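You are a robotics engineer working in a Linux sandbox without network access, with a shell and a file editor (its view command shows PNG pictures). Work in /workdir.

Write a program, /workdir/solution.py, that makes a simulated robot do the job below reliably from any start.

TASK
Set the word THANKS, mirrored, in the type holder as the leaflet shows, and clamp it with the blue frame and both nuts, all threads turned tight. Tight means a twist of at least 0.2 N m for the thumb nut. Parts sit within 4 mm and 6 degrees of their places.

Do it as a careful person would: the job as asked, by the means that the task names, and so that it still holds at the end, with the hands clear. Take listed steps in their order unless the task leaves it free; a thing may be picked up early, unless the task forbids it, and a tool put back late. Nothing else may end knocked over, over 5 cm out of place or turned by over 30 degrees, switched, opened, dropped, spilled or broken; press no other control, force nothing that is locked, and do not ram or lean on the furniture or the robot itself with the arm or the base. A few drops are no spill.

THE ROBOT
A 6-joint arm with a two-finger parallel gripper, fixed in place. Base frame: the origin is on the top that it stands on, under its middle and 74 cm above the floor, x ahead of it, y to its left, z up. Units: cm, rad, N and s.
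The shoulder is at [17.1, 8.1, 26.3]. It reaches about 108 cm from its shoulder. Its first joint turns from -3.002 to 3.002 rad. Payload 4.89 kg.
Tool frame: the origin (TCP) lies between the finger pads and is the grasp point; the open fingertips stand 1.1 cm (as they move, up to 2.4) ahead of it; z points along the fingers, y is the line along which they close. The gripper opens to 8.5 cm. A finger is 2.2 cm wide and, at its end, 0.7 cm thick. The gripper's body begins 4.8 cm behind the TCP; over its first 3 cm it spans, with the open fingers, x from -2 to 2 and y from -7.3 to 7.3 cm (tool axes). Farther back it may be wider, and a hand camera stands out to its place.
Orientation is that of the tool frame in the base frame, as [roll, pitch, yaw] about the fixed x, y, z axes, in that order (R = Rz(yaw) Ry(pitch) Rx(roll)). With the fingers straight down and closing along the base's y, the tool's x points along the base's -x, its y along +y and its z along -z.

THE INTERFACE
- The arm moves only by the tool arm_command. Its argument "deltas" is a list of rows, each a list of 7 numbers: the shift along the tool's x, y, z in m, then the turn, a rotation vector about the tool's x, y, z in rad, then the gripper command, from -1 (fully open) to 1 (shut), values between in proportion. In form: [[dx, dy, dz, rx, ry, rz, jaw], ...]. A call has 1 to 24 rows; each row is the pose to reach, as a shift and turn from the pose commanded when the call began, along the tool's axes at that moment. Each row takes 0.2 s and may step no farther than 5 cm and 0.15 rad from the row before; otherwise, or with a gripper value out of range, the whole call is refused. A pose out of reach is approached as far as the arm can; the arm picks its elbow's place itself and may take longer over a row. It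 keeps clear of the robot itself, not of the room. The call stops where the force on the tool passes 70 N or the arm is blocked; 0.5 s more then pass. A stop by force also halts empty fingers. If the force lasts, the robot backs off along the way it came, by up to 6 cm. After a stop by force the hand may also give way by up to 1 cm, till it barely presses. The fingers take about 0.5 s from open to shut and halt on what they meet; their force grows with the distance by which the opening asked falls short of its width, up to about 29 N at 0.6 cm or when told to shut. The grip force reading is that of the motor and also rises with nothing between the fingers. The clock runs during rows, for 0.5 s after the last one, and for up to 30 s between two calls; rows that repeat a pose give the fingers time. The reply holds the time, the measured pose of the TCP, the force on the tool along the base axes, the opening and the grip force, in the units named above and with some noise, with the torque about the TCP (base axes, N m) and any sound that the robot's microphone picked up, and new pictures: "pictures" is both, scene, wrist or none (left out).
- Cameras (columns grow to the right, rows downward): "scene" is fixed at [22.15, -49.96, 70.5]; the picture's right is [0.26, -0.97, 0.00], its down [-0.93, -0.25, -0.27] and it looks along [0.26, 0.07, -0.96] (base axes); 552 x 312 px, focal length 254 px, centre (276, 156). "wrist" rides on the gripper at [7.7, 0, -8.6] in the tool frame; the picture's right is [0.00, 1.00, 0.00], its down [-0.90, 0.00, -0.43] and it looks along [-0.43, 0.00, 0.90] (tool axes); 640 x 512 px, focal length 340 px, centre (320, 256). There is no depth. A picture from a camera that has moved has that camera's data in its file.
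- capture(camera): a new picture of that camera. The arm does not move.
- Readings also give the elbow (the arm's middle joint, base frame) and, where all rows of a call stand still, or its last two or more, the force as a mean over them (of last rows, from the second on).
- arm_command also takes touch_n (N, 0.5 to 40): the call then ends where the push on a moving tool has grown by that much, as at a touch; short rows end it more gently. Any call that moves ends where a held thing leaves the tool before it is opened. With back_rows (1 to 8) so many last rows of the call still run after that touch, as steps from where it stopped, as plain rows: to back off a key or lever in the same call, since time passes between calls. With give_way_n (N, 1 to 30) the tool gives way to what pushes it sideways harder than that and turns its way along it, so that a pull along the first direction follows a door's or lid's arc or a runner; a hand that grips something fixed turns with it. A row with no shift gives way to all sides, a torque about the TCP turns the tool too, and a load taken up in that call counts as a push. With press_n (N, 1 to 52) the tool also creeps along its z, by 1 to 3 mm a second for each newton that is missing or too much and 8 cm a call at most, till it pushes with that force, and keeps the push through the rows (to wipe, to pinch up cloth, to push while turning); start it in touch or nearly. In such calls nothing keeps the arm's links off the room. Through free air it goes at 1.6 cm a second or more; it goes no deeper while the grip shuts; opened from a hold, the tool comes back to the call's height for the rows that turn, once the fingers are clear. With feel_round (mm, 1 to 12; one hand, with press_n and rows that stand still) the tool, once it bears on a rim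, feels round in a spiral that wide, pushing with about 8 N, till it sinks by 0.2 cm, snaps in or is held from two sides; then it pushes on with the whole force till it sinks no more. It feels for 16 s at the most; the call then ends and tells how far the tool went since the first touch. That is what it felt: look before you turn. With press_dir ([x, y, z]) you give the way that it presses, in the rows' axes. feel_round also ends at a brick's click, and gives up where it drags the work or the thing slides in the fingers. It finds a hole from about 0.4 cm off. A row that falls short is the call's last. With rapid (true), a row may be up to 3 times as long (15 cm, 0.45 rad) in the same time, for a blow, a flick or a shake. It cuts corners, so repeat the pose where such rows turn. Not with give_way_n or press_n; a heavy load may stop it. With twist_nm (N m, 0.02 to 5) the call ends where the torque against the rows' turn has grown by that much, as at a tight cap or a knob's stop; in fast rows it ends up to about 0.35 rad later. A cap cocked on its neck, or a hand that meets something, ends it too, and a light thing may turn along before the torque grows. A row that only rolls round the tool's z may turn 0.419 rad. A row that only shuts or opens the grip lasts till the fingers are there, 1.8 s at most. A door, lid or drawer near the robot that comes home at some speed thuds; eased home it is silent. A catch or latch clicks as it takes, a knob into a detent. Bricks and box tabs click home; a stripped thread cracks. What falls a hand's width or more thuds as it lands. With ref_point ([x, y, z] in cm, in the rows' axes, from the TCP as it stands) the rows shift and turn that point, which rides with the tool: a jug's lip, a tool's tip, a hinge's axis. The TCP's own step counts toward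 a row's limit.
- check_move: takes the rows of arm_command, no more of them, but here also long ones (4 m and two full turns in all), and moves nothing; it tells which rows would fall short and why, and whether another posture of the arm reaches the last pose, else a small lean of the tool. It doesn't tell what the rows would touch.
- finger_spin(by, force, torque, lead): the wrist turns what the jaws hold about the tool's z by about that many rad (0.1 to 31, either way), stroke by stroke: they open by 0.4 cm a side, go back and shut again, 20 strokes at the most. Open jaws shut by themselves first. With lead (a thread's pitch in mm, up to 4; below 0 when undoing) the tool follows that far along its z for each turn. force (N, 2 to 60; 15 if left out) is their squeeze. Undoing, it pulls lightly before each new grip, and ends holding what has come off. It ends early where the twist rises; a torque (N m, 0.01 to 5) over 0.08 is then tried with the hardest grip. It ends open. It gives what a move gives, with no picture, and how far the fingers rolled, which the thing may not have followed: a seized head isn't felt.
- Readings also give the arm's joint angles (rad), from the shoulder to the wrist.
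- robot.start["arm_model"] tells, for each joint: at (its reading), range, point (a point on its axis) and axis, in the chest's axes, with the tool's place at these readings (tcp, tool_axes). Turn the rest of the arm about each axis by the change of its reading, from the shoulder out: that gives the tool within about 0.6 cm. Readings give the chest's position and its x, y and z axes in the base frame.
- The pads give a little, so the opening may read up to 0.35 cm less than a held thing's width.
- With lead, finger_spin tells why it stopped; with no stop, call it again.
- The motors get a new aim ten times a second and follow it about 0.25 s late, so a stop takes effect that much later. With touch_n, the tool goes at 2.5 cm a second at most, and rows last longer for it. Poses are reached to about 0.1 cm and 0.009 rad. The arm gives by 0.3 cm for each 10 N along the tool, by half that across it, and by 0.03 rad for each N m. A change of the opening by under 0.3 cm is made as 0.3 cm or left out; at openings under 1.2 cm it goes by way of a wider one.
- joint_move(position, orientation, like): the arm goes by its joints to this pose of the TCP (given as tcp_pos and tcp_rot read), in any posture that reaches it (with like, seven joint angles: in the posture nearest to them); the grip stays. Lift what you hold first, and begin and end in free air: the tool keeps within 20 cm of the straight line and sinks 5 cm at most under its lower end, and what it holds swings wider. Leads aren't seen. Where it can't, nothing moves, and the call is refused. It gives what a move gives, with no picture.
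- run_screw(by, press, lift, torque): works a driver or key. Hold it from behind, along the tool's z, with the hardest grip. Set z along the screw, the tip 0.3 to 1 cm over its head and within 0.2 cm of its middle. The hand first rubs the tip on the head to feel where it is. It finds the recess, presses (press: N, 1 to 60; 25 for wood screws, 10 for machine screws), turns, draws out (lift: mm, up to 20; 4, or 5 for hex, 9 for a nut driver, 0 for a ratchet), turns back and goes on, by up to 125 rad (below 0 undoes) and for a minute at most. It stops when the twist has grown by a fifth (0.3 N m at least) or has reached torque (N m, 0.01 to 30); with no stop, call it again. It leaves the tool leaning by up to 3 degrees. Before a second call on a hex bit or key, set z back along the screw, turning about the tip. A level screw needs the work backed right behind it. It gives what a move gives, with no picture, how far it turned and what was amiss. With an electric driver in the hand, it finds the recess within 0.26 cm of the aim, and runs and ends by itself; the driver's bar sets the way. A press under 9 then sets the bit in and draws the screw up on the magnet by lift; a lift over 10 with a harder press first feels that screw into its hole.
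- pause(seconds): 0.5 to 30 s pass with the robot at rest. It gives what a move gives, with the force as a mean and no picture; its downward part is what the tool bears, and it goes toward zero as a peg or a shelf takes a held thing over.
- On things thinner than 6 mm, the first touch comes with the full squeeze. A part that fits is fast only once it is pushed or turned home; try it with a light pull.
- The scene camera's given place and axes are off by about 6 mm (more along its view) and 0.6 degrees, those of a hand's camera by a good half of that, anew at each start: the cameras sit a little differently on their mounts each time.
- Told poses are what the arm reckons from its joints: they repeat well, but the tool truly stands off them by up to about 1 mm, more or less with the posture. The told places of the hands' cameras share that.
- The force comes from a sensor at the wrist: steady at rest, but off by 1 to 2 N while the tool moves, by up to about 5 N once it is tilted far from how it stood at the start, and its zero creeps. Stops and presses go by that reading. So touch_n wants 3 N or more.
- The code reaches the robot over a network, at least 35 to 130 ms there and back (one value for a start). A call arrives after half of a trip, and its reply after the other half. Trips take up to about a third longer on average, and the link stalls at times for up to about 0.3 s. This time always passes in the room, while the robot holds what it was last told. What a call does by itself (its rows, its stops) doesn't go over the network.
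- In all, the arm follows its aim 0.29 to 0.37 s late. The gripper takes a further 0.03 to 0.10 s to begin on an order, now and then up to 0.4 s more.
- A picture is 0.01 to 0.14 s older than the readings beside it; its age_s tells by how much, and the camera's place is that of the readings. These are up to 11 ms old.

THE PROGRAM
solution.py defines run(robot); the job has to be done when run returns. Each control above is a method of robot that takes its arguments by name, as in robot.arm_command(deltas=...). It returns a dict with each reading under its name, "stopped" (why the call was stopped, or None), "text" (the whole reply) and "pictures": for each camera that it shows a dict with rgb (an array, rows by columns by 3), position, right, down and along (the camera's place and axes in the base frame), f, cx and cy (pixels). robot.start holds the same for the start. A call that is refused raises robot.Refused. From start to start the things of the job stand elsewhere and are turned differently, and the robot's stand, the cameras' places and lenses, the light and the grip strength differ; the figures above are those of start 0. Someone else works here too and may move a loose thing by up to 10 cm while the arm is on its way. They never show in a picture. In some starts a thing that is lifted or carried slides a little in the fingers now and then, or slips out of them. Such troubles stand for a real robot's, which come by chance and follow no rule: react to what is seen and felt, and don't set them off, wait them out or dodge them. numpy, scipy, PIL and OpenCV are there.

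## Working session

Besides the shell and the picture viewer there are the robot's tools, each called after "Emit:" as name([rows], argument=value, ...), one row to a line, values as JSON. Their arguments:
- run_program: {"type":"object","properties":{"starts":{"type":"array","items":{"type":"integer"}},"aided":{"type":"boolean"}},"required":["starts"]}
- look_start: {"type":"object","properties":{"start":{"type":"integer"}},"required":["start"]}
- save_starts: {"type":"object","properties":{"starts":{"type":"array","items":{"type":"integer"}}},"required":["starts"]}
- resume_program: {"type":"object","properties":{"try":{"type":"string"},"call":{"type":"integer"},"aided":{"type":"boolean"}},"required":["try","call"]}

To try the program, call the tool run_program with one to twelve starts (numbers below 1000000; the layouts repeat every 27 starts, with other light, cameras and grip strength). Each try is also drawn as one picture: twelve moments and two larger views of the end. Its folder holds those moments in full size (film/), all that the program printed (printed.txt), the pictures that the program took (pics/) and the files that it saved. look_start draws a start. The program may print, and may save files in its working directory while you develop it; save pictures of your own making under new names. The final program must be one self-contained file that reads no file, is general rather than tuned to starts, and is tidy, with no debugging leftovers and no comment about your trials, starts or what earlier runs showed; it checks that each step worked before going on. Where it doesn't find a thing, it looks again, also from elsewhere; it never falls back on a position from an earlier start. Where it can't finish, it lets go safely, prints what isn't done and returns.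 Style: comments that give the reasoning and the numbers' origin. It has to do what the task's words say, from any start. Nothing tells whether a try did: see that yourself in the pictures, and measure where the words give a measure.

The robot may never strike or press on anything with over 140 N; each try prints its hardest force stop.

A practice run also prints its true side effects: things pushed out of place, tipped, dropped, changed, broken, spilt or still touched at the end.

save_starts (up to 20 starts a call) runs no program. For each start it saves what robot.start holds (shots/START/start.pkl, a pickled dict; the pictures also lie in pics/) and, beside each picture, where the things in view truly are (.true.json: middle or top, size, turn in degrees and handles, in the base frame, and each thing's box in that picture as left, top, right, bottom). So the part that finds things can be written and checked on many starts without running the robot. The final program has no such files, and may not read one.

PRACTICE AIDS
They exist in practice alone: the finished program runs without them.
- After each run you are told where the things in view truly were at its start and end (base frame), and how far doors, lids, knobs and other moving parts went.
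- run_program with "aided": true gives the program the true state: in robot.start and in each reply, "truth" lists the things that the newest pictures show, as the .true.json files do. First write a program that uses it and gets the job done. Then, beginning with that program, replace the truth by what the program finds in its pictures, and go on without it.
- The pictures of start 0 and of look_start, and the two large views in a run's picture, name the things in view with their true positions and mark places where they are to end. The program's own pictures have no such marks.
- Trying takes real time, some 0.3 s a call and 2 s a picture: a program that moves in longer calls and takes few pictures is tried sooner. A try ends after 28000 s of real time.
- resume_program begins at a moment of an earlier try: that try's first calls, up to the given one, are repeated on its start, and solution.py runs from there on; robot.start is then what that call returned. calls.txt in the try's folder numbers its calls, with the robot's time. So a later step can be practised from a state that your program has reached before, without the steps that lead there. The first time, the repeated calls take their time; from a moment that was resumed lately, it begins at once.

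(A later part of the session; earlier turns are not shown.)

```bash
cd /workdir && cat src/f_small.py src/g_grips.py
```

```text
# ---------------------------------------------------------------- finding the small parts

FACE_CELL = 0.08


def face_pattern(sort):
    """The top of a letter as a small picture, rows along y: 1 on the face, 0 on its ground."""
    size = np.round(np.array([sort.half, BODY_Y]) * 2 / FACE_CELL - 2).astype(int) // 2 * 2 + 1
    fine = np.zeros(size[::-1] * 8, np.uint8)
    lines = [np.round((line / FACE_CELL + size / 2) * 8 - 0.5).astype(np.int32) for line in sort.face]
    cv2.fillPoly(fine, lines, 255)
    small = cv2.resize(fine, tuple(map(int, size)), interpolation=cv2.INTER_AREA).astype(np.float32) / 255
    return cv2.GaussianBlur(small, (0, 0), 0.7)


PATTERNS = {name: face_pattern(sort) for name, sort in SORTS.items() if sort.face}


def face_picture(view, pose, size):
    """The plane of a letter's face as this view shows it.  The blue channel parts face from brass."""
    x, y = np.meshgrid(*[(np.arange(n) - (n - 1) / 2) * FACE_CELL for n in size])
    return view.sample(view.project(pose @ np.dstack([x, y, np.full(x.shape, FACE_Z)])))[..., 1:].mean(2)


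def facing(views, pose, hiders=()):
    """The views that show the face of a letter at this pose, the best first."""
    centre = pose @ [0, 0, FACE_Z]
    merit = [(view.camera.p - centre) @ pose.R[:, 2] / norm(view.camera.p - centre) ** 2 for view in views]
    rim = pose @ np.c_[rectangle(0.8, 0.8), [FACE_Z] * 4]
    return [view for m, view in sorted(zip(merit, views), key=lambda pair: -pair[0])
            if m * norm(view.camera.p - centre) > 0.35 and all(view.shows(p, hiders) for p in rim)]


def likeness(views, sort, pose):
    """How much the face seen at this pose is like the sort's, up to 1."""
    pattern = PATTERNS[sort.name]
    scores = [cv2.matchTemplate(face_picture(view, pose, np.add(pattern.shape[::-1], 2)), pattern,
                                cv2.TM_CCOEFF_NORMED).max() for view in facing(views, pose)[:3]]
    return float(np.mean(scores)) if scores else 0.0


def read_face(views, around, reach, yaws, hiders=()):
    """Look for a face within reach of a pose, in its plane.  Returns (likeness, pose) by letter."""
    views, size = facing(views, around, hiders)[:3], 2 * int((reach + BODY_Y) / FACE_CELL) + 1
    best = {name: (0.0, around) for name in PATTERNS}
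    for yaw in yaws if views else ():
        pose = around @ flat(0, 0, 0, yaw)
        pictures = [face_picture(view, pose, (size, size)) for view in views]
        for name, pattern in PATTERNS.items():
            score = sum(cv2.matchTemplate(p, pattern, cv2.TM_CCOEFF_NORMED) for p in pictures) / len(views)
            _, top, _, cell = cv2.minMaxLoc(score)
            if top > best[name][0]:
                best[name] = (top, pose @ flat(*(cell - (np.array(score.shape[::-1]) - 1) / 2) * FACE_CELL))
    return best


def morphed(mask, operation, size):
    return cv2.morphologyEx(mask.astype(np.uint8), operation, np.ones((size, size), np.uint8)) > 0


def mark_parts(view, table, holder, known):
    """Note, by colour, where a view shows small parts that are not known yet: 1 on them,
    -1 where there is none, 0 where it cannot be told.  `known` is solids by colour."""
    has, light = view.colours, tint(view.image)[2]
    brassy = view.cover(known["brass"] + [(holder, FERRULE)], 2)
    handle = view.cover(placed(holder, HANDLE_SOLIDS), 1) & has["brown"] & ~has["brass"]
    plain = has["green"] | has["wood"] | has["blue"] | handle
    # A letter's face has the colour of wood; its dark ground closes it in.
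    not_brass = has["green"] | ~morphed(~(plain | has["grey"]), cv2.MORPH_CLOSE, 9)
    brass = 1.0 * (has["brass"] & ~plain & ~brassy) - not_brass
    # The holder may be as dark as the spacer is in another light, but the spacer on it is darker still.
    bare = view.cover(placed(holder, HOLDER.solids), 2) & ~view.cover(known["blue"], -2)
    plate = view.cover([(holder, box(12, 2, (PLATE_TOP, PLATE_TOP)))]) & bare & ~brassy
    near = [cv2.GaussianBlur((plate * layer).astype(np.float32), (0, 0), 30) for layer in (light, 1)]
    darker = morphed(plate & (light < near[0] / (near[1] + 1e-6) - 0.25), cv2.MORPH_OPEN, 5)
    unknown = ~(bare | brassy | view.cover(known["steel"], 2)) | darker
    # The floor beyond the table's edge is grey too; only what is much darker stands out against it.
    floor = distance_to(view.ground(), table) > -0.5
    unknown &= ~floor | (light < np.median(np.r_[light[floor & ~view.blocked], 0]) - 0.9)
    steel = 1.0 * ((has["grey"] | has["dark"]) & unknown & ~plain & ~has["brass"]) - (plain | has["brass"])
    black = np.where(plate & ~darker, -1, steel)
    # Dark green may be a part's shadow, or its upright side mirroring the table; a nut's is only a little darker.
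    mirrored = has["green"] & (light < np.median(np.r_[light[has["green"]], 0]) - 0.35)
    masks = dict(brass=brass, steel=black, blue=2.0 * has["blue"] - 1,
                 spacer=black * ~has["shade"], nut=steel * ~(has["shade"] | mirrored))
    view.parts = {colour: (mask * ~view.blocked).astype(np.int8) for colour, mask in masks.items()}


# Ways in which a piece may lie, 20 to 30 degrees apart; half a turn about its own z changes nothing.
# On its side it is tilted by 90 degrees, on the edge of its foot by 103.
LEANS = [turn(*(deg(tilt) * np.array([np.cos(a), np.sin(a), 0])))
         for tilt, count in ((0, 1), (22, 4), (45, 4), (68, 6), (90, 6), (103, 4), (125, 4), (158, 4), (180, 1))
         for a in ring(2 * count)[:count]]


def outline_guesses(views, sort, point, count=8):
    """The poses near a point whose outlines best cover the part in all views."""
    cell, middle = 0.1, np.array([0, 0, 1.1])
    steps = np.arange(-42, 43) * cell
    windows = []
    for view in views:
        away = (view.camera.p - point) / norm(view.camera.p - point)
        u = np.cross(view.camera.R[:, 1], away)
        axes = np.array([u / norm(u), np.cross(away, u) / norm(u), away])
        grid = point + np.dstack(np.meshgrid(steps, steps)) @ axes[:2]
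        windows.append((view.camera.p, axes, view.sample(view.project(grid), np.float32(view.parts[sort.colour]))))
    guesses = []
    for R in (turn(z=yaw) @ lean for lean in LEANS for yaw in ring(30)):
        score, normal, right = 0.0, np.zeros((3, 3)), np.zeros(3)
        for eye, axes, mask in windows:
            shadow = np.zeros((49, 49), np.float32)
            for solid in sort.solids:
                q = (corners(solid) - middle) @ R.T @ axes.T
                q = q[:, :2] / (1 - q[:, 2:] / norm(eye - point)) / cell + 24
                cv2.fillConvexPoly(shadow, cv2.convexHull((q * 8).astype(np.int32)), 1, shift=3)
            _, top, _, at = cv2.minMaxLoc(cv2.matchTemplate(mask, shadow, cv2.TM_CCORR))
            score += top
            # The piece's middle is the point nearest to the rays through its outlines.
            ray = point + (np.array(at) - 18) * cell @ axes[:2] - eye
            across = np.eye(3) - np.outer(ray, ray) / (ray @ ray)
            normal, right = normal + across, right + across @ eye
        centre = np.linalg.solve(normal + 1e-3 * np.eye(3), right + 1e-3 * point)
        guesses.append((score, Pose(centre - R @ middle, R)))
    chosen = []
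    for _, pose in sorted(guesses, key=lambda g: -g[0]):
        if all(np.trace(pose.R.T @ other.R) < 2.8 for other in chosen):   # over 25 degrees apart
            chosen.append(pose)
            if len(chosen) == count:
                break
    return chosen


def outline_share(views, shape, pose):
    """How well the outline at this pose and the part's colour cover each other, up to 1."""
    shares = []
    for view in views:
        mask = view.parts[shape.name if shape.name in view.parts else shape.colour]
        solids = placed(pose, shape.solids)
        inner, outer = view.cover(solids), view.cover(solids, 5)
        rim = outer & ~inner
        if inner.any() and rim.any():
            shares.append(1 - (mask[inner] < 0).mean() - (mask[rim] > 0).mean())
    return float(np.mean(shares)) if shares else 0.0


FREELY = np.array([0.3, 0.3, 0.3, 0.2, 0.2, 0.2])   # how far a guess may be off, any way
# Merits: parts in clear view reach 0.7 to 0.9, and as little as 0.6 in dim, soft pictures.  Other
# things reach 0.63 at some askew pose, but not as a piece of type that stands upright on a level.
SURE, CREDIBLE, FAINT = 0.7, 0.64, 0.58


def edge_share(views, shape, pose, hiders=()):
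    """The share of a part's edges that the views show at this pose."""
    met = np.concatenate([Match(view, shape, pose, 2, hiders).agreement() for view in views])
    return float(met.mean()) if len(met) >= 20 else 0.0


def unrest(shape, pose, solids):
    """By how much, beyond the fit's error, a part would sink into the table and the things on it, or float."""
    points = pose @ shape.points
    gap = min(points[:, 2].min(), gap_between(points, solids))
    return max(-gap - 0.12, gap - 0.2, 0)


def fitted(views, shape, guess, spread, hiders):
    """Fit a small part and judge it: by its edges, by its face or else its outline, and by how it rests."""
    pose, _ = fit(views, shape, guess, spread, (6, 4, 3, 2, 2), hiders)
    if shape.name in PATTERNS:
        other = likeness(views, shape, pose)
    else:
        other = outline_share(views, shape, pose)
    return Piece(shape, pose, (edge_share(views, shape, pose, hiders) + other - unrest(shape, pose, hiders)) / 2)


def stood(views, piece, levels, hiders):
    """A piece that seems to stand nearly upright on a level does so exactly."""
    level = min(levels, key=lambda z: abs(z - piece.pose.p[2]))
    if piece.pose.tilt > deg(7) or abs(level - piece.pose.p[2]) > 0.3:
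        return piece
    return fitted(views, piece.shape, piece.pose.levelled().at_height(level), lying(0.3, 0.1), hiders)


def best_of(pieces):
    return max(pieces, key=lambda piece: piece.merit, default=None)


def likely_letters(reading):
    """The two letters that a face is most like, if it is like any."""
    ranked = sorted(reading.items(), key=lambda item: -item[1][0])[:2]
    return [(SORTS[name], pose) for name, (score, pose) in ranked if score > 0.5]


def examine_letter(views, point, levels, hiders):
    """The letter near a point, from close views.  Most stand upright on a known level, some
    lean.  A face turned sideways mirrors the table too dimly to be read, and gives a blank."""
    found = [fitted(views, sort, guess, lying(0.3, 0.1), hiders) for level in levels
             for sort, guess in likely_letters(read_face(views, flat(*point[:2], level), 1.8, ring(60), hiders))]
    if found and best_of(found).merit > SURE:
        return best_of(found)
    middling = BLANKS["K"]
    rough = [fitted(views, middling, guess, FREELY, hiders) for guess in outline_guesses(views, middling, point)]
    yaws = np.add.outer([0, np.pi], deg([-18, -12, -6, 0, 6, 12, 18])).ravel()
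    for pose in (piece.pose for piece in rough if piece.pose.tilt < deg(60)):
        for sort, guess in likely_letters(read_face(views, pose, 0.6, yaws, hiders)):
            found.append(fitted(views, sort, fit(views, sort, guess, FREELY, (6, 4, 3, 3), hiders)[0], FREELY, hiders))
    read = best_of(found)
    if not read or read.merit < SURE:
        blank = best_of([fitted(views, blank, piece.pose, FREELY, hiders)
                         for piece in sorted(rough, key=lambda piece: -piece.merit)[:4] for blank in BLANKS.values()])
        # A face that is read only faintly counts if the body, by itself, is found to stand under it.
        if not (read and read.merit > FAINT and blank.pose.tilt < deg(7) and norm(blank.centre - read.centre) < 0.4):
            read = blank
    return stood(views, read, levels, hiders)


def examine_spacer(views, point, levels, hiders):
    """The black spacer shows little but its outline, so of poses that fit about equally
    well, one in which it can lie still is taken."""
    sort = SORTS["spacer"]
    found = [stood(views, fitted(views, sort, guess, FREELY, hiders), levels, hiders)
             for guess in outline_guesses(views, sort, point)]
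    return max(found, key=lambda piece: piece.merit + 0.05 * (abs(piece.pose.R[2, [0, 2]]).max() > np.cos(deg(6))))


def examine_nut(views, point, levels, hiders):
    upright = [fit(views, NUT, flat(*point[:2], level), lying(0.8, 1e-4), (20, 14, 10, 8), hiders)[0]
               for level in levels]
    found = [fitted(views, NUT, pose, lying(0.3, 1e-4), hiders) for pose in upright]
    found += [fitted(views, WHOLE_NUT, pose @ Pose(UP * NUT_HIGH, turn(x=np.pi)), lying(0.3, 1e-4), hiders)
              for pose in upright]   # upside down
    if best_of(found).merit < SURE:   # it may lean on something, or stand on its rim
        on_rim = [flat(*point[:2], level + NUT_RADIUS, yaw) @ Pose([-0.8, 0, 0], turn(y=np.pi / 2))
                  for level in levels[:2] for yaw in ring(12)]
        for pose in [piece.pose for piece in found] + on_rim:
            guess, _ = fit(views, NUT, pose, FREELY, (12, 10, 8, 8, 6), hiders)
            found.append(stood(views, fitted(views, WHOLE_NUT, guess, FREELY, hiders), levels, hiders))
    nut = best_of(found)
    return Piece(NUT, nut.pose @ flat(0, 0, 0, heading(nut.pose.R[2])), nut.merit)   # turned till its y is level


def examine_frame(views, point, levels, hiders):
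    """The frame lies on the table or on its rest, or at a slant on whatever it fell on."""
    top, found = TopView(views, (), *np.add.outer(point[:2], [-28, 28])), []
    for level in (0, FRAME_LAID, 2.3, 3.4):
        _, guess = top.search(FRAME_LOOKS, np.linalg.norm(top.places - point[:2], axis=2) < 14, level)
        for roll, reaches in itertools.product((0, 0.5, -0.5), ((24, 16, 12, 8), (10, 8))):
            pose, _ = fit(views, FRAME, guess @ Pose(R=turn(x=roll)), [1, 1, 1, 0.1, 0.1, 0.1], reaches, hiders)
            found.append(fitted(views, FRAME, pose, FREELY, hiders))
    for _ in range(2):   # on a steep frame, upper and lower edges are easily taken for each other
        best = best_of(found).pose
        found += [fitted(views, FRAME, best.nudged([0, y, z, roll, 0, 0]), FREELY, hiders)
                  for y, z, roll in itertools.product((-0.2, 0.2), (-0.25, 0.25), (-0.25, 0, 0.25))]
    level = stood(views, best_of(found), levels + [FRAME_LAID], hiders)
    return level if level.merit > best_of(found).merit - 0.1 else best_of(found)


# ---------------------------------------------------------------- choosing grips

LIFT = 5.0     # a grip is approached from this far above
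TRAVEL = 3.6   # hand and load travel above this height, which clears all but the leaflet
GAP = 0.15     # the least room beside a finger; neighbours count as larger by the same


class Grip:
    """The tool's pose in a part's frame, given by the place midway between the fingertips."""

    def __init__(self, tip, R, width, cost=0.0):
        self.pose, self.width, self.cost = Pose(tip - R[:, 2] * fingertip(width), R), width, cost


def setting_grips(shape):
    """The grips by which a part can be set in the holder."""
    if shape is FRAME:   # 2.4 off the middle, the camera looks straight down through a stud's hole
        return [Grip([x * np.cos(yaw), 0, z], fingers_down(yaw), shape.width, z + 0.1 * abs(x - 2.4))
                for x in (2.4, 0, -2.4) for z in (0.05, 0.2) for yaw in ring(2)]
    if shape is NUT:     # the fingertips clear of the frame; from the handle's side the holder is seen best
        return [Grip([0, 0, z], fingers_down(yaw), shape.width, z + abs(yaw - np.pi / 2))
                for z in (0.45, 0.7) for yaw in (np.pi / 2, np.pi / 4, 0.75 * np.pi, 0, np.pi)]
    # Above the foot, and shifted so that the 2.2 wide fingers stay 0.15 short of the neighbour.
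    return [Grip([1.25 - shape.half, 0, z], fingers_down(yaw), shape.width, z + 0.05 * yaw)
            for z in (0.85, 1.15, 1.4) for yaw in ring(2)]


@functools.lru_cache(2)
def moving_grips(shape):
    """All grips in which the pads cover a good part of two opposite sides."""
    if shape is FRAME:   # across its whole width, or by one bar with a finger in the window
        return [Grip([x, y, z], fingers_down(yaw), width, 0.1 * abs(x) + abs(y) + z) for x in np.linspace(-5, 5, 7)
                for y, width in ((0, shape.width), (1.59, 0.86), (-1.59, 0.86)) for z in (0.05, 0.2) for yaw in ring(2)]
    # A pair of sides: a frame with y across them, their half length, their heights, the width between.
    if shape is NUT:
        sides = [(flat(0, 0, BOSS_HIGH, yaw), 0.15, 0, NUT_HIGH - BOSS_HIGH, shape.width) for yaw in ring(6) / 2]
    else:
        length = FACE_Z if shape.colour == "brass" else shape.top
        sides = [(Pose(), shape.half, FOOT_HIGH + 0.2, shape.top, 2 * BODY_Y),   # the body, missing the foot
                 (Pose(), shape.half, 0, FOOT_HIGH, 2 * FOOT_Y),                 # the foot
                 (flat(0, 0, 0, np.pi / 2), BODY_Y, 0, shape.top, 2 * shape.half),               # the flanks
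                 (Pose([0, 0.7, length / 2], turn(x=np.pi / 2)), shape.half - 0.15, 0, 1.4, length)]   # the ends
    grips = []
    for (frame, half, low, high, width), yaw, pitch in itertools.product(sides, ring(2), ring(48)):
        x, z = np.reshape(np.meshgrid(np.linspace(-half, half, 13), np.linspace(0, high, 24)), (2, -1))
        R = fingers_down(yaw) @ turn(y=pitch)
        whole = 2 * half * (high - low) if shape is not NUT else 3.0
        for shift, depth in itertools.product((0, 0.4, -0.4, 0.8, -0.8, 1.2, -1.2), (0.7, 0.35, 0, -0.3)):
            tip = UP * (low + high) / 2 + R @ [shift, 0, depth]
            q = (np.c_[x, 0 * x, z] - tip) @ R
            covered = (abs(q[:, 0]) < 1.1) & (q[:, 2] < 0)
            area = whole * covered[z >= low].mean()
            if area > min(0.33 * whole, 0.9) and not covered[z < low].any():
                grips.append(Grip(frame @ tip, frame.R @ R, width, 0.8 / area + 0.1 * abs(shift)))
    return grips


def resting_poses(shape):
    """The ways in which a part lies still on the table, upright first."""
    turns = [np.eye(3)]
    if isinstance(shape, Sort):
        turns += [turn(y=deg(90 * s)) for s in (1, -1)] + [turn(x=deg(103 * s)) for s in (1, -1)]
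    if shape is NUT:
        turns += [turn(y=deg(90)) @ turn(z=yaw) for yaw in ring(12)]
    points = np.vstack([corners(solid) for solid in shape.solids])
    return [Pose(-UP * (points @ R[2]).min(), R) for R in turns]


def slant(tool):
    """The angle between the fingers and straight down."""
    return np.pi - tool.tilt


def off_table(tool, width):
    """A quick first test: the hand points downward and is clear of the table."""
    if slant(tool) > deg(67):
        return False
    hand = hand_balls(round(width, 1))
    return (hand[:, :3] @ tool.R[2] + tool.p[2] - hand[:, 3]).min() > GAP


def above(tool, distance):
    """Backed out of a grip: upward, but square to the line along which the fingers close."""
    way = UP - tool.R[:, 1] * tool.R[2, 1]
    return tool.shifted(way * distance / norm(way))


def opening_for(tool, width, room):
    """An opening with which the fingers can get into and out of a grip, or None."""
    if room.clearance(tool, width) > GAP:
        for opening in (width + 1.7, width + 0.9):
            if all(room.clearance(above(tool, d), opening) > GAP for d in (0, LIFT, 0.6, 1.3, 2.2, 3.5)):
                return opening
    return None


Plan = collections.namedtuple("Plan", "grip pose opening stop")


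def plan_grip(piece, setting, room, places, crowding):
    """How to take a piece: by one of the `setting` grips if it can be, else by a grip in
    which it is put down at a better `stop`, on one of the free `places`.  The plan's pose
    is the piece's, turned as the grip needs it.  None if there is no way."""
    shape, rests = piece.shape, resting_poses(piece.shape)
    stops = [[place @ rest for place in places] for rest in rests]

    def cost(grip, tool):
        # Middling angles of the last joint leave room to correct the aim.
        return grip.cost + crowding(tool, grip.width) + 0.5 * max(abs(Posture(tool).wrist[2]) - 2.6, 0)

    @functools.lru_cache(None)
    def plan(pose, moves):
        if moves == 0:
            options = [(grip, pose @ flat(0, 0, 0, yaw)) for grip in setting for yaw in shape.turns]
            for grip, turned in sorted(options, key=lambda o: cost(o[0], o[1] @ o[0].pose)):
                opening = opening_for(turned @ grip.pose, grip.width, room)
                if opening:
                    return Plan(grip, turned, opening, None)
            return None
        way_in = functools.lru_cache(None)(lambda grip: opening_for(pose @ grip.pose, grip.width, room))
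        options = []
        for grip in moving_grips(shape):
            tool = pose @ grip.pose
            if off_table(tool, grip.width):
                options += [(cost(grip, tool) + slant(tool) ** 2 + slant(rest @ grip.pose) ** 2, grip, ends)
                            for rest, ends in zip(rests, stops if moves > 1 else stops[:1])
                            if off_table(rest @ grip.pose, grip.width)]
        for _, grip, ends in sorted(options, key=lambda o: o[0]):
            for stop in sorted(ends, key=lambda end: abs(Posture(end @ grip.pose).wrist[2])) if way_in(grip) else ():
                if opening_for(stop @ grip.pose, grip.width, room) and plan(stop, moves - 1):
                    return Plan(grip, pose, way_in(grip), stop)
        return None

    return plan(piece.pose, 0) or plan(piece.pose, 1) or plan(piece.pose, 2) or plan(piece.pose, 3)


def plan_push(piece, others, table):
    """Start and end of a level stroke with which the shut fingers shove a piece about 2 cm
    away from the `others` and not off the table.  None if there is no way."""
    points, room, itself = piece.pose @ piece.shape.points, Room(others), Room(piece.solids)
    freed = {angle: sum(gap_between(points + turn(z=angle)[:, 0] * d, others) for d in (1, 2))
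             for angle in ring(16, piece.pose.yaw)}
    for angle in sorted(freed, key=freed.get, reverse=True)[:6]:
        way, aside, _ = turn(z=angle).T
        if freed[angle] < 0 or distance_to((piece.centre + 2 * way)[:2], table) > -2:
            continue
        # Best is a push that is low and through the middle.
        for point in sorted(points[::2], key=lambda point: abs((point - piece.centre) @ aside) + point[2]):
            for side in (1, -1):
                start = Pose(point - 1.1 * way + UP * (fingertip(0) - 0.3), fingers_down(angle + side * np.pi / 2))
                down = [above(start, d) for d in (0, 0.4, 0.8, 1.4, 2.2, LIFT)]
                stroke = [start.shifted(way * d) for d in (0.8, 1.6, 2.4)]
                if (all(itself.clearance(tool, 0) > GAP for tool in down)
                        and all(room.clearance(tool, 0) > GAP for tool in down + stroke)):
                    return start, stroke[-1]
    return None
```

```bash
cd /workdir && cat src/h_bench.py
```

```text
# ---------------------------------------------------------------- knowing the bench

# From here the hand camera sees the whole table: x, y, z, the camera's side, and a lean away from it.
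SURVEY = [(26, -58, 32, 0, 0.35), (22, -68, 30, 0, 0), (27, -22, 30, 0, 0), (44, -22, 30, 0.4, 0),
          (44, -60, 30, 0, 0), (38, -75, 30, 2.0, 0.25), (16, -78, 30, 1.57, 0.25)]
OVER_ALL = 27.5     # the leaflet, the tallest thing, is 26.5 high
WIDE_BERTH = 1.0    # kept from the leaflet, which the lightest touch would shift
LIKELY = 0.25       # a spot of this rank is worth a close look

Spot = collections.namedtuple("Spot", "rank colour point")
# By colour: what a spot is examined for, in how many views, from what distance.  A nut may
# look as dark as the spacer, and the spacer's top as light as a nut.
CLOSE_LOOKS = dict(brass=([examine_letter], 2, 8.5), steel=([examine_nut, examine_spacer], 3, 8.5),
                   blue=([examine_frame], 3, 20))


class Bench:
    """What is known of the table, and the moves and looks that keep it known."""

    def __init__(self, robot):
        self.arm, self.mount, self.table_tint = Arm(robot), TOLD_MOUNT, None
        self.table = self.holder = self.board = self.leaflet = self.frame_rest = None
        self.map = TopView([])                      # its cells are those of the next two
        self.table_room = self.floor_room = None    # how far round a cell the table, or the board, is bare
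        self.loose = []      # pieces that lie about
        self.spots = []      # places where the last views suggest more of them
        self.set = []        # pieces in the holder, in its frame
        self.held = None     # the piece in the fingers, in the tool's frame
        self.grip = None     # how it was taken
        self.missed = {}     # by name: where a piece was when it went missing
        self.surveys, self.lowest, self.holder_sure = 0, OVER_ALL, False

    # ---- obstacles

    def tall(self, margin=WIDE_BERTH):
        return grown([(self.leaflet @ pose, solid) for pose, solid in LEAFLET_SOLIDS], margin) if self.leaflet else []

    def large(self):
        things = (self.holder, HOLDER.solids), (self.board, BOARD.solids), (self.frame_rest, REST_SOLIDS)
        return [(pose, solid) for pose, solids in things if pose for solid in solids]

    def set_solids(self):
        return [solid for piece in self.set for solid in piece.carried_by(self.holder).solids]

    def pieces(self):
        return self.loose + [piece.carried_by(self.holder) for piece in self.set]

    def solids(self, but=None, margin=WIDE_BERTH):
        small = [solid for piece in self.loose if piece is not but for solid in piece.solids] + self.set_solids()
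        small += [(flat(*spot.point[:2]), box(1.6, 1.6, (0, 3))) for spot in self.spots if spot.rank > LIKELY]
        small += [(Pose(place), box(1, 1, 1)) for place in self.arm.stalls]
        return self.tall(margin) + self.large() + grown(small, GAP)

    def hiders(self, point=None, within=7):
        """What may stand between the camera and the table, or near a part at this point."""
        solids = self.tall(0)[:1] + [(Pose(), PEDESTAL)]
        if point is not None:
            others = [solid for piece in self.pieces() if norm(piece.centre - point) > 0.5 for solid in piece.solids]
            solids += [(pose, solid) for pose, solid in grown(self.large() + others, -0.03)
                       if distance_to(pose.inv() @ point, solid) < within]
        return solids

    def crowding(self, tool, width):
        """A cost for fingers that come down close to anything, known or not."""
        outside = tool @ [[0, side * (width / 2 + 2), fingertip(width)] for side in (1, -1)]
        return sum(0.3 * max(1 - self.floor_room[self.map.cell(point)], 0) for point in outside)

    def free_places(self, shape):
        """Where to put a part down: the frame on its rest, others on one of three bare spots
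        of the table, near the holder and at a handy reach."""
        if shape is FRAME:
            return [self.frame_rest @ flat(0, 0, FRAME_LAID, yaw) for yaw in FRAME.turns]
        taken = [piece.centre for piece in self.loose] + [spot.point for spot in self.spots] + self.arm.stalls
        places = self.map.places
        reach = np.linalg.norm(places - SHOULDER[:2], axis=2)
        room, chosen = np.minimum(self.table_room, self.map.depth_in(~self.map.covered(self.tall(7)))), []
        for point in taken:
            room = np.minimum(room, np.linalg.norm(places - point[:2], axis=2) - 1.5)
        for _ in range(3):
            merit = np.minimum(room, 6.5) - 0.02 * np.linalg.norm(places - self.holder.p[:2], axis=2)
            merit -= 0.2 * np.maximum(abs(reach - 62) - 14, 0)
            chosen.append(places[np.unravel_index(merit.argmax(), merit.shape)])
            room = room * (np.linalg.norm(places - chosen[-1], axis=2) > 9)
        return [flat(*place, 0, yaw) for place in chosen for yaw in ring(8)]

    # ---- moving

    def move(self, target, step, **options):
        """A straight move that minds the held piece.  Tells whether a touch ended it."""
        stopped = self.arm.line(target, step, **options)
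        if self.held:
            if stopped:
                self.arm.wait()
            if self.arm.opening < 0.4:   # no part is taken by less than 0.8
                piece, self.held = self.held.carried_by(self.arm.tool), None
                self.arm.line(self.arm.tool.shifted(UP * 3))
                self.miss(piece, "slipped out of the fingers")
        if stopped and not options:
            raise Mishap("the arm was stopped on its way")
        return bool(stopped)

    def rise(self):
        """Straight up, till the fingers are over everything.  Where that would bring the
        elbow to the mast, the wrist leans outward on the way."""
        start, room = self.arm.tool, Room([])
        ends = [tool_from_wrist(start.at_height(max(start.p[2], 33)).p, Posture(start).wrist + [pitch, 0, 0])
                for pitch in (0, 0.15, 0.3, 0.45)]
        self.move(max(ends, key=lambda end: min(room.clearance(end, WIDE), 2.5) - 6 * slant(end)), 3.0)

    def travel_room(self):
        return Room(self.solids(), self.lowest)

    def reach(self, target):
        """Go through free air to a pose above the things; tells whether there was a way."""
        room, load = self.travel_room(), np.zeros((0, 3))
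        if self.held:
            load = np.vstack([pose @ corners(solid) for pose, solid in self.held.solids])
        way = route(self.arm.tool, target, lambda tool: room.clearance(tool, self.arm.opening, load))
        for pose in way:
            self.move(pose, 3.0 if self.held else 4.5)
        return bool(way)

    def go(self, target):
        if not self.reach(target):
            raise Mishap("there is no clear way for the arm")

    # ---- looking

    def look(self):
        self.arm.wait(2, pictures="wrist")
        view = View(self.arm.reply["pictures"]["wrist"], self.arm.tool, self.arm.opening, self.mount)
        if self.table_tint is not None:
            view.colours = colours(view.image, self.table_tint)
        return view

    def look_from(self, poses):
        """Views from those of the poses that can be reached."""
        room = self.travel_room()
        self.arm.set_opening(WIDE)
        return [self.look() for pose in poses if room.clearance(pose, WIDE) > 0.6 and self.reach(pose)]

    def look_at(self, point, count, distance=8.5, before=(), facing=np.zeros(3)):
        """Views with the point that far ahead of the TCP, each from a new side, and as
        near as can be to the way `facing`."""
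        views, room, poses = list(before), self.travel_room(), []
        for wrist in itertools.product((0, 0.2, -0.2, 0.45, -0.45), (0, 0.25, -0.25, 0.5, -0.5), ring(12, -2.88)):
            R = tool_from_wrist(point, wrist).R
            poses.append(tool_from_wrist(point - R @ [4.3 - 0.45 * distance, 0, distance], wrist))

        def way(camera):
            return (camera.p - point) / norm(camera.p - point)

        def cost(pose):
            seen_from = way(pose @ self.mount)
            alike = max((seen_from @ way(view.camera) - np.cos(deg(40)) for view in views), default=0)
            rolling = abs(Posture(pose).wrist[2] - Posture(self.arm.tool).wrist[2])
            return 1.5 * slant(pose) + 0.15 * rolling + 10 * max(alike, 0) - 4 * seen_from @ facing

        for _ in range(count):
            free = (pose for pose in sorted(poses, key=cost) if room.clearance(pose, WIDE) > 0.7
                    and not hidden(point[None], (pose @ self.mount).p, self.tall(1))[0])
            views += self.look_from(itertools.islice(free, 1))
        return views

    def survey(self):
        """Look over the whole table, each time from other places, and find the large things."""
        shift, turning = [([0, 0], 0), ([4, 3], 0.5), ([-3, 5], -0.5)][self.surveys % 3]
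        views = self.look_from(Pose([x + shift[0], y + shift[1], z], fingers_down(yaw + turning) @ turn(y=-lean))
                               for x, y, z, yaw, lean in SURVEY)
        self.surveys += 1
        self.table_tint = table_tint(views)
        for view in views:
            view.colours = colours(view.image, self.table_tint)
        top = self.find_scenery(views)
        holder = self.find(top, HOLDER, HOLDER_LOOKS, 0)
        self.holder, self.holder_sure = holder or self.holder, bool(holder)
        return top

    def find_scenery(self, views):
        """Find table, leaflet and board; returns the views laid together."""
        top = TopView(views)
        self.table = top.table()
        self.leaflet = self.find(top, LEAFLET, LEAFLET_LOOKS, 5) or self.leaflet
        top = TopView(views, self.hiders())
        self.board = self.find(top, BOARD, BOARD_LOOKS, 0) or self.board
        return top

    def find(self, top, shape, looks, margin, level=0.0):
        """A large thing's pose, or None.  True matches score over 0.8, others under 0.6."""
        score, guess = top.search(looks, top.inside(self.table) > margin, level)
        pose, _ = fit(top.views, shape, guess, lying(1.5, 0.1), (12, 8, 6, 4, 3), top.hiders)
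        note("find", shape.name, round(score, 2), round(_, 2), pose)  #D
        return pose if score > 0.62 else None

    def draw_map(self, top):
        """Note where the table is bare, and where small parts seem to lie."""
        self.table_room = top.depth_in(top.share("green", 0) > 0.4)
        self.floor_room = top.depth_in(self.floor(top) > 0.4)
        # Small parts that seemed to have tumbled are worth a new look.
        self.loose = [piece for piece in self.loose if piece.pose.tilt < 0.1 or piece.shape is FRAME]
        self.spots = []
        self.note_spots(top)

    def floor(self, top):
        board = top.covered(placed(self.board, BOARD.solids), 0.5) if self.board else 0
        return np.maximum(top.share("green", 0), top.share("wood", BOARD_FLOOR) * board).astype(np.float32)

    def mark(self, views):
        known = collections.defaultdict(list, brass=placed(self.frame_rest, REST_SOLIDS))   # its wood, in shade
        for piece in self.pieces():
            known[piece.shape.colour] += piece.solids
        for view in views:
            mark_parts(view, self.table, self.holder, known)
        return views

    def note_spots(self, top):
        self.mark(top.views)
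        inside, small = top.inside(self.table), [solid for piece in self.pieces() for solid in piece.solids]
        never = top.covered(self.tall(0)[1:2] + [(Pose(), PEDESTAL)], 0.6) | (inside < 0.3)
        floor = np.maximum(self.floor(top), top.covered(self.large() + small, 0.5) | (inside < 1))
        raised = top.covered(self.set_solids(), 1.0)
        # The parts are laid out within half a metre of the holder; other things lie farther off.
        found = [Spot(rank * np.interp(norm(point - self.holder.p), (48, 60), (1, 0.3)), colour, point)
                 for colour in ("brass", "steel") for rank, point in top.spots(colour, floor, raised)
                 if not never[top.cell(point)]]
        found, self.spots = sorted(found + self.spots, key=lambda spot: -spot.rank), []
        for spot in found:
            if all(norm((spot.point - other.point)[:2]) > 2 for other in self.spots if other.colour == spot.colour):
                self.spots.append(spot)

    def take_stock(self):
        """Find the large things, calibrate the camera on holder and frame, and map the table."""
        self.rise()
        for attempt in range(3):
            top = self.survey()
            frame = self.find(top, FRAME, FRAME_LOOKS, 0, FRAME_LAID)
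            note("survey", self.holder, frame, self.leaflet, self.board)  #D
            if not (self.holder_sure and frame) or (attempt < 2 and not (self.leaflet and self.board)):
                continue
            self.lowest = TRAVEL
            close = self.look_from(tool_from_wrist(self.holder.p + UP * 14, [0, 0, roll])
                                   for roll in (-2.3, -0.8, 0.8, 2.3))
            views = top.views + close
            self.mount, (self.holder, frame) = calibrate(views, [(HOLDER, self.holder), (FRAME, frame)])
            met = [fit([view], HOLDER, self.holder, lying(0.01, 1e-4), (2,))[1] for view in close]
            note("calibrated", TOLD_MOUNT.step_to(self.mount), np.round(met, 2), self.holder)  #D
            if len(met) > 1 and min(met) > 0.45:
                break
        else:
            raise Trouble("the holder and the frame were not both found")
        self.frame_rest, self.loose = frame.at_height(0), [Piece(FRAME, frame, 1.0)]
        self.draw_map(self.find_scenery(views))

    def refit(self, views):
        """Leaflet and board once more: close views place the edges that are near to a part best."""
        if self.leaflet:
            self.leaflet = fit(views, LEAFLET, self.leaflet, lying(0.5, 0.02), (8, 6, 4, 3))[0]
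        if self.board:
            self.board = fit(views, BOARD, self.board, lying(0.3, 0.01), (8, 6, 4, 3), self.hiders())[0]

    def survey_again(self):
        for _ in range(3):
            top = self.survey()
            if self.holder_sure:
                self.draw_map(top)
                return top
        raise Trouble("the holder was not found again")

    # ---- the small parts

    def miss(self, piece, why):
        """Give up what is known of a piece, and the present try.  Its last place is worth a
        close look even if nothing shows there from afar: it may lie on top of its like."""
        self.loose = [other for other in self.loose if other is not piece]
        self.missed[piece.name] = piece.centre
        self.spots.append(Spot(LIKELY / 3, piece.shape.colour, np.minimum(piece.centre, [np.inf, np.inf, 3])))
        raise Mishap(f"the {piece.name} {why}")

    def credit(self, piece):
        """How far a find is believed to be a loose part: the more if it is type that stands
        upright, the less if all of its kind are known to be elsewhere."""
        stands = isinstance(piece.shape, Sort) and piece.pose.tilt < 0.1
        if stands and piece.shape in BLANKS.values():   # unread, it may be a spare letter, and is left alone
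            return 0.0
        if any(other.shape is piece.shape and norm(self.holder @ other.centre - piece.centre) < 1.2
               for other in self.set):
            return 0.0
        elsewhere = sum(other.shape is piece.shape and norm(other.centre - piece.centre) > 1.2
                        for other in self.pieces())
        return piece.merit + (CREDIBLE - FAINT) * stands - 0.1 * (elsewhere >= (2 if piece.shape is NUT else 1))

    def examine(self, spot):
        """Take a close look at a spot and note what lies there."""
        self.spots = [other for other in self.spots if other is not spot]
        methods, count, distance = CLOSE_LOOKS[spot.colour]
        views, hiders = self.mark(self.look_at(spot.point, count, distance)), self.hiders(spot.point, distance)
        if len(views) < 2:
            return
        levels = [0.0, BOARD_FLOOR]
        if distance_to(self.holder.inv() @ spot.point, box(12.5, 3, 9)) < 0:
            levels += [PLATE_TOP, NUT_SEAT, POCKET_FLOOR + FACE_Z]
        piece = max((method(views, spot.point, levels, hiders) for method in methods), key=self.credit)
        is_blank = piece.shape in BLANKS.values()
        if (is_blank or piece.merit < SURE) and (piece.merit > 0.5 or spot.rank > LIKELY):
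            point = piece.centre if piece.merit > 0.5 else spot.point
            for side in (1, -1):   # its ends show best how it lies
                views = self.look_at(point, 1, distance, views, side * piece.pose.R[:, 2])
            self.mark(views)
            piece = max((method(views, point, levels, hiders) for method in methods), key=self.credit)
        note("examined", spot.colour, round(spot.rank, 2), piece)  #D
        if self.credit(piece) > CREDIBLE:
            self.refit(views)
            self.loose = [other for other in self.loose if norm(other.centre - piece.centre) > 1.2
                          and (other.shape is not piece.shape or piece.name in ("nut", "letter"))] + [piece]
            self.spots = [other for other in self.spots if norm((other.point - piece.centre)[:2]) > 2]

    def examine_round(self, piece):
        """Examine the likely spots that may be in the way of the fingers at a piece."""
        while spots := [spot for spot in self.spots if spot.rank > LIKELY and norm(spot.point - piece.centre) < 6.5]:
            self.examine(spots[0])

    def known(self, shape):
        return best_of([piece for piece in self.loose if piece.shape is shape])

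    def locate(self, shape):
        """A loose part: from what is known, from a look round the place where it went
        missing, or from new surveys.  For a letter, it may be a blank that has to be
        stood up before it can be read."""
        last = self.missed.pop(shape.name, self.missed.pop("letter", None))

        def promise(spot):   # nothing gets much over 10 cm from where it was
            return spot.rank * (4 if last is not None and norm(spot.point - last) < 13 else 1)

        for search in range(3):
            if search:
                top = self.survey_again()
                if shape is FRAME:
                    _, seen = top.search(FRAME_LOOKS, top.inside(self.table) > 0, FRAME_LAID)
                    self.spots.append(Spot(1.0, FRAME.colour, seen.p))
            elif last is not None and shape is not FRAME:
                self.note_spots(TopView(self.look_at(np.r_[last[:2], 1.5], 3, 18), self.hiders()))
            for _ in range(11):
                spots = [spot for spot in self.spots
                         if spot.colour == shape.colour and promise(spot) > LIKELY / (1 + 2 * search)]
                if self.known(shape) or self.known(BLANKS.get(shape.name)) or not spots:
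                    break
                self.examine(max(spots, key=promise))
            blanks = [piece for piece in self.loose if piece.shape in BLANKS.values() and shape.name in BLANKS]
            if self.known(shape) or blanks:
                return self.known(shape) or min(blanks, key=lambda piece: abs(piece.shape.half - shape.half))
        raise Trouble(f"the {shape.name} was not found")
```

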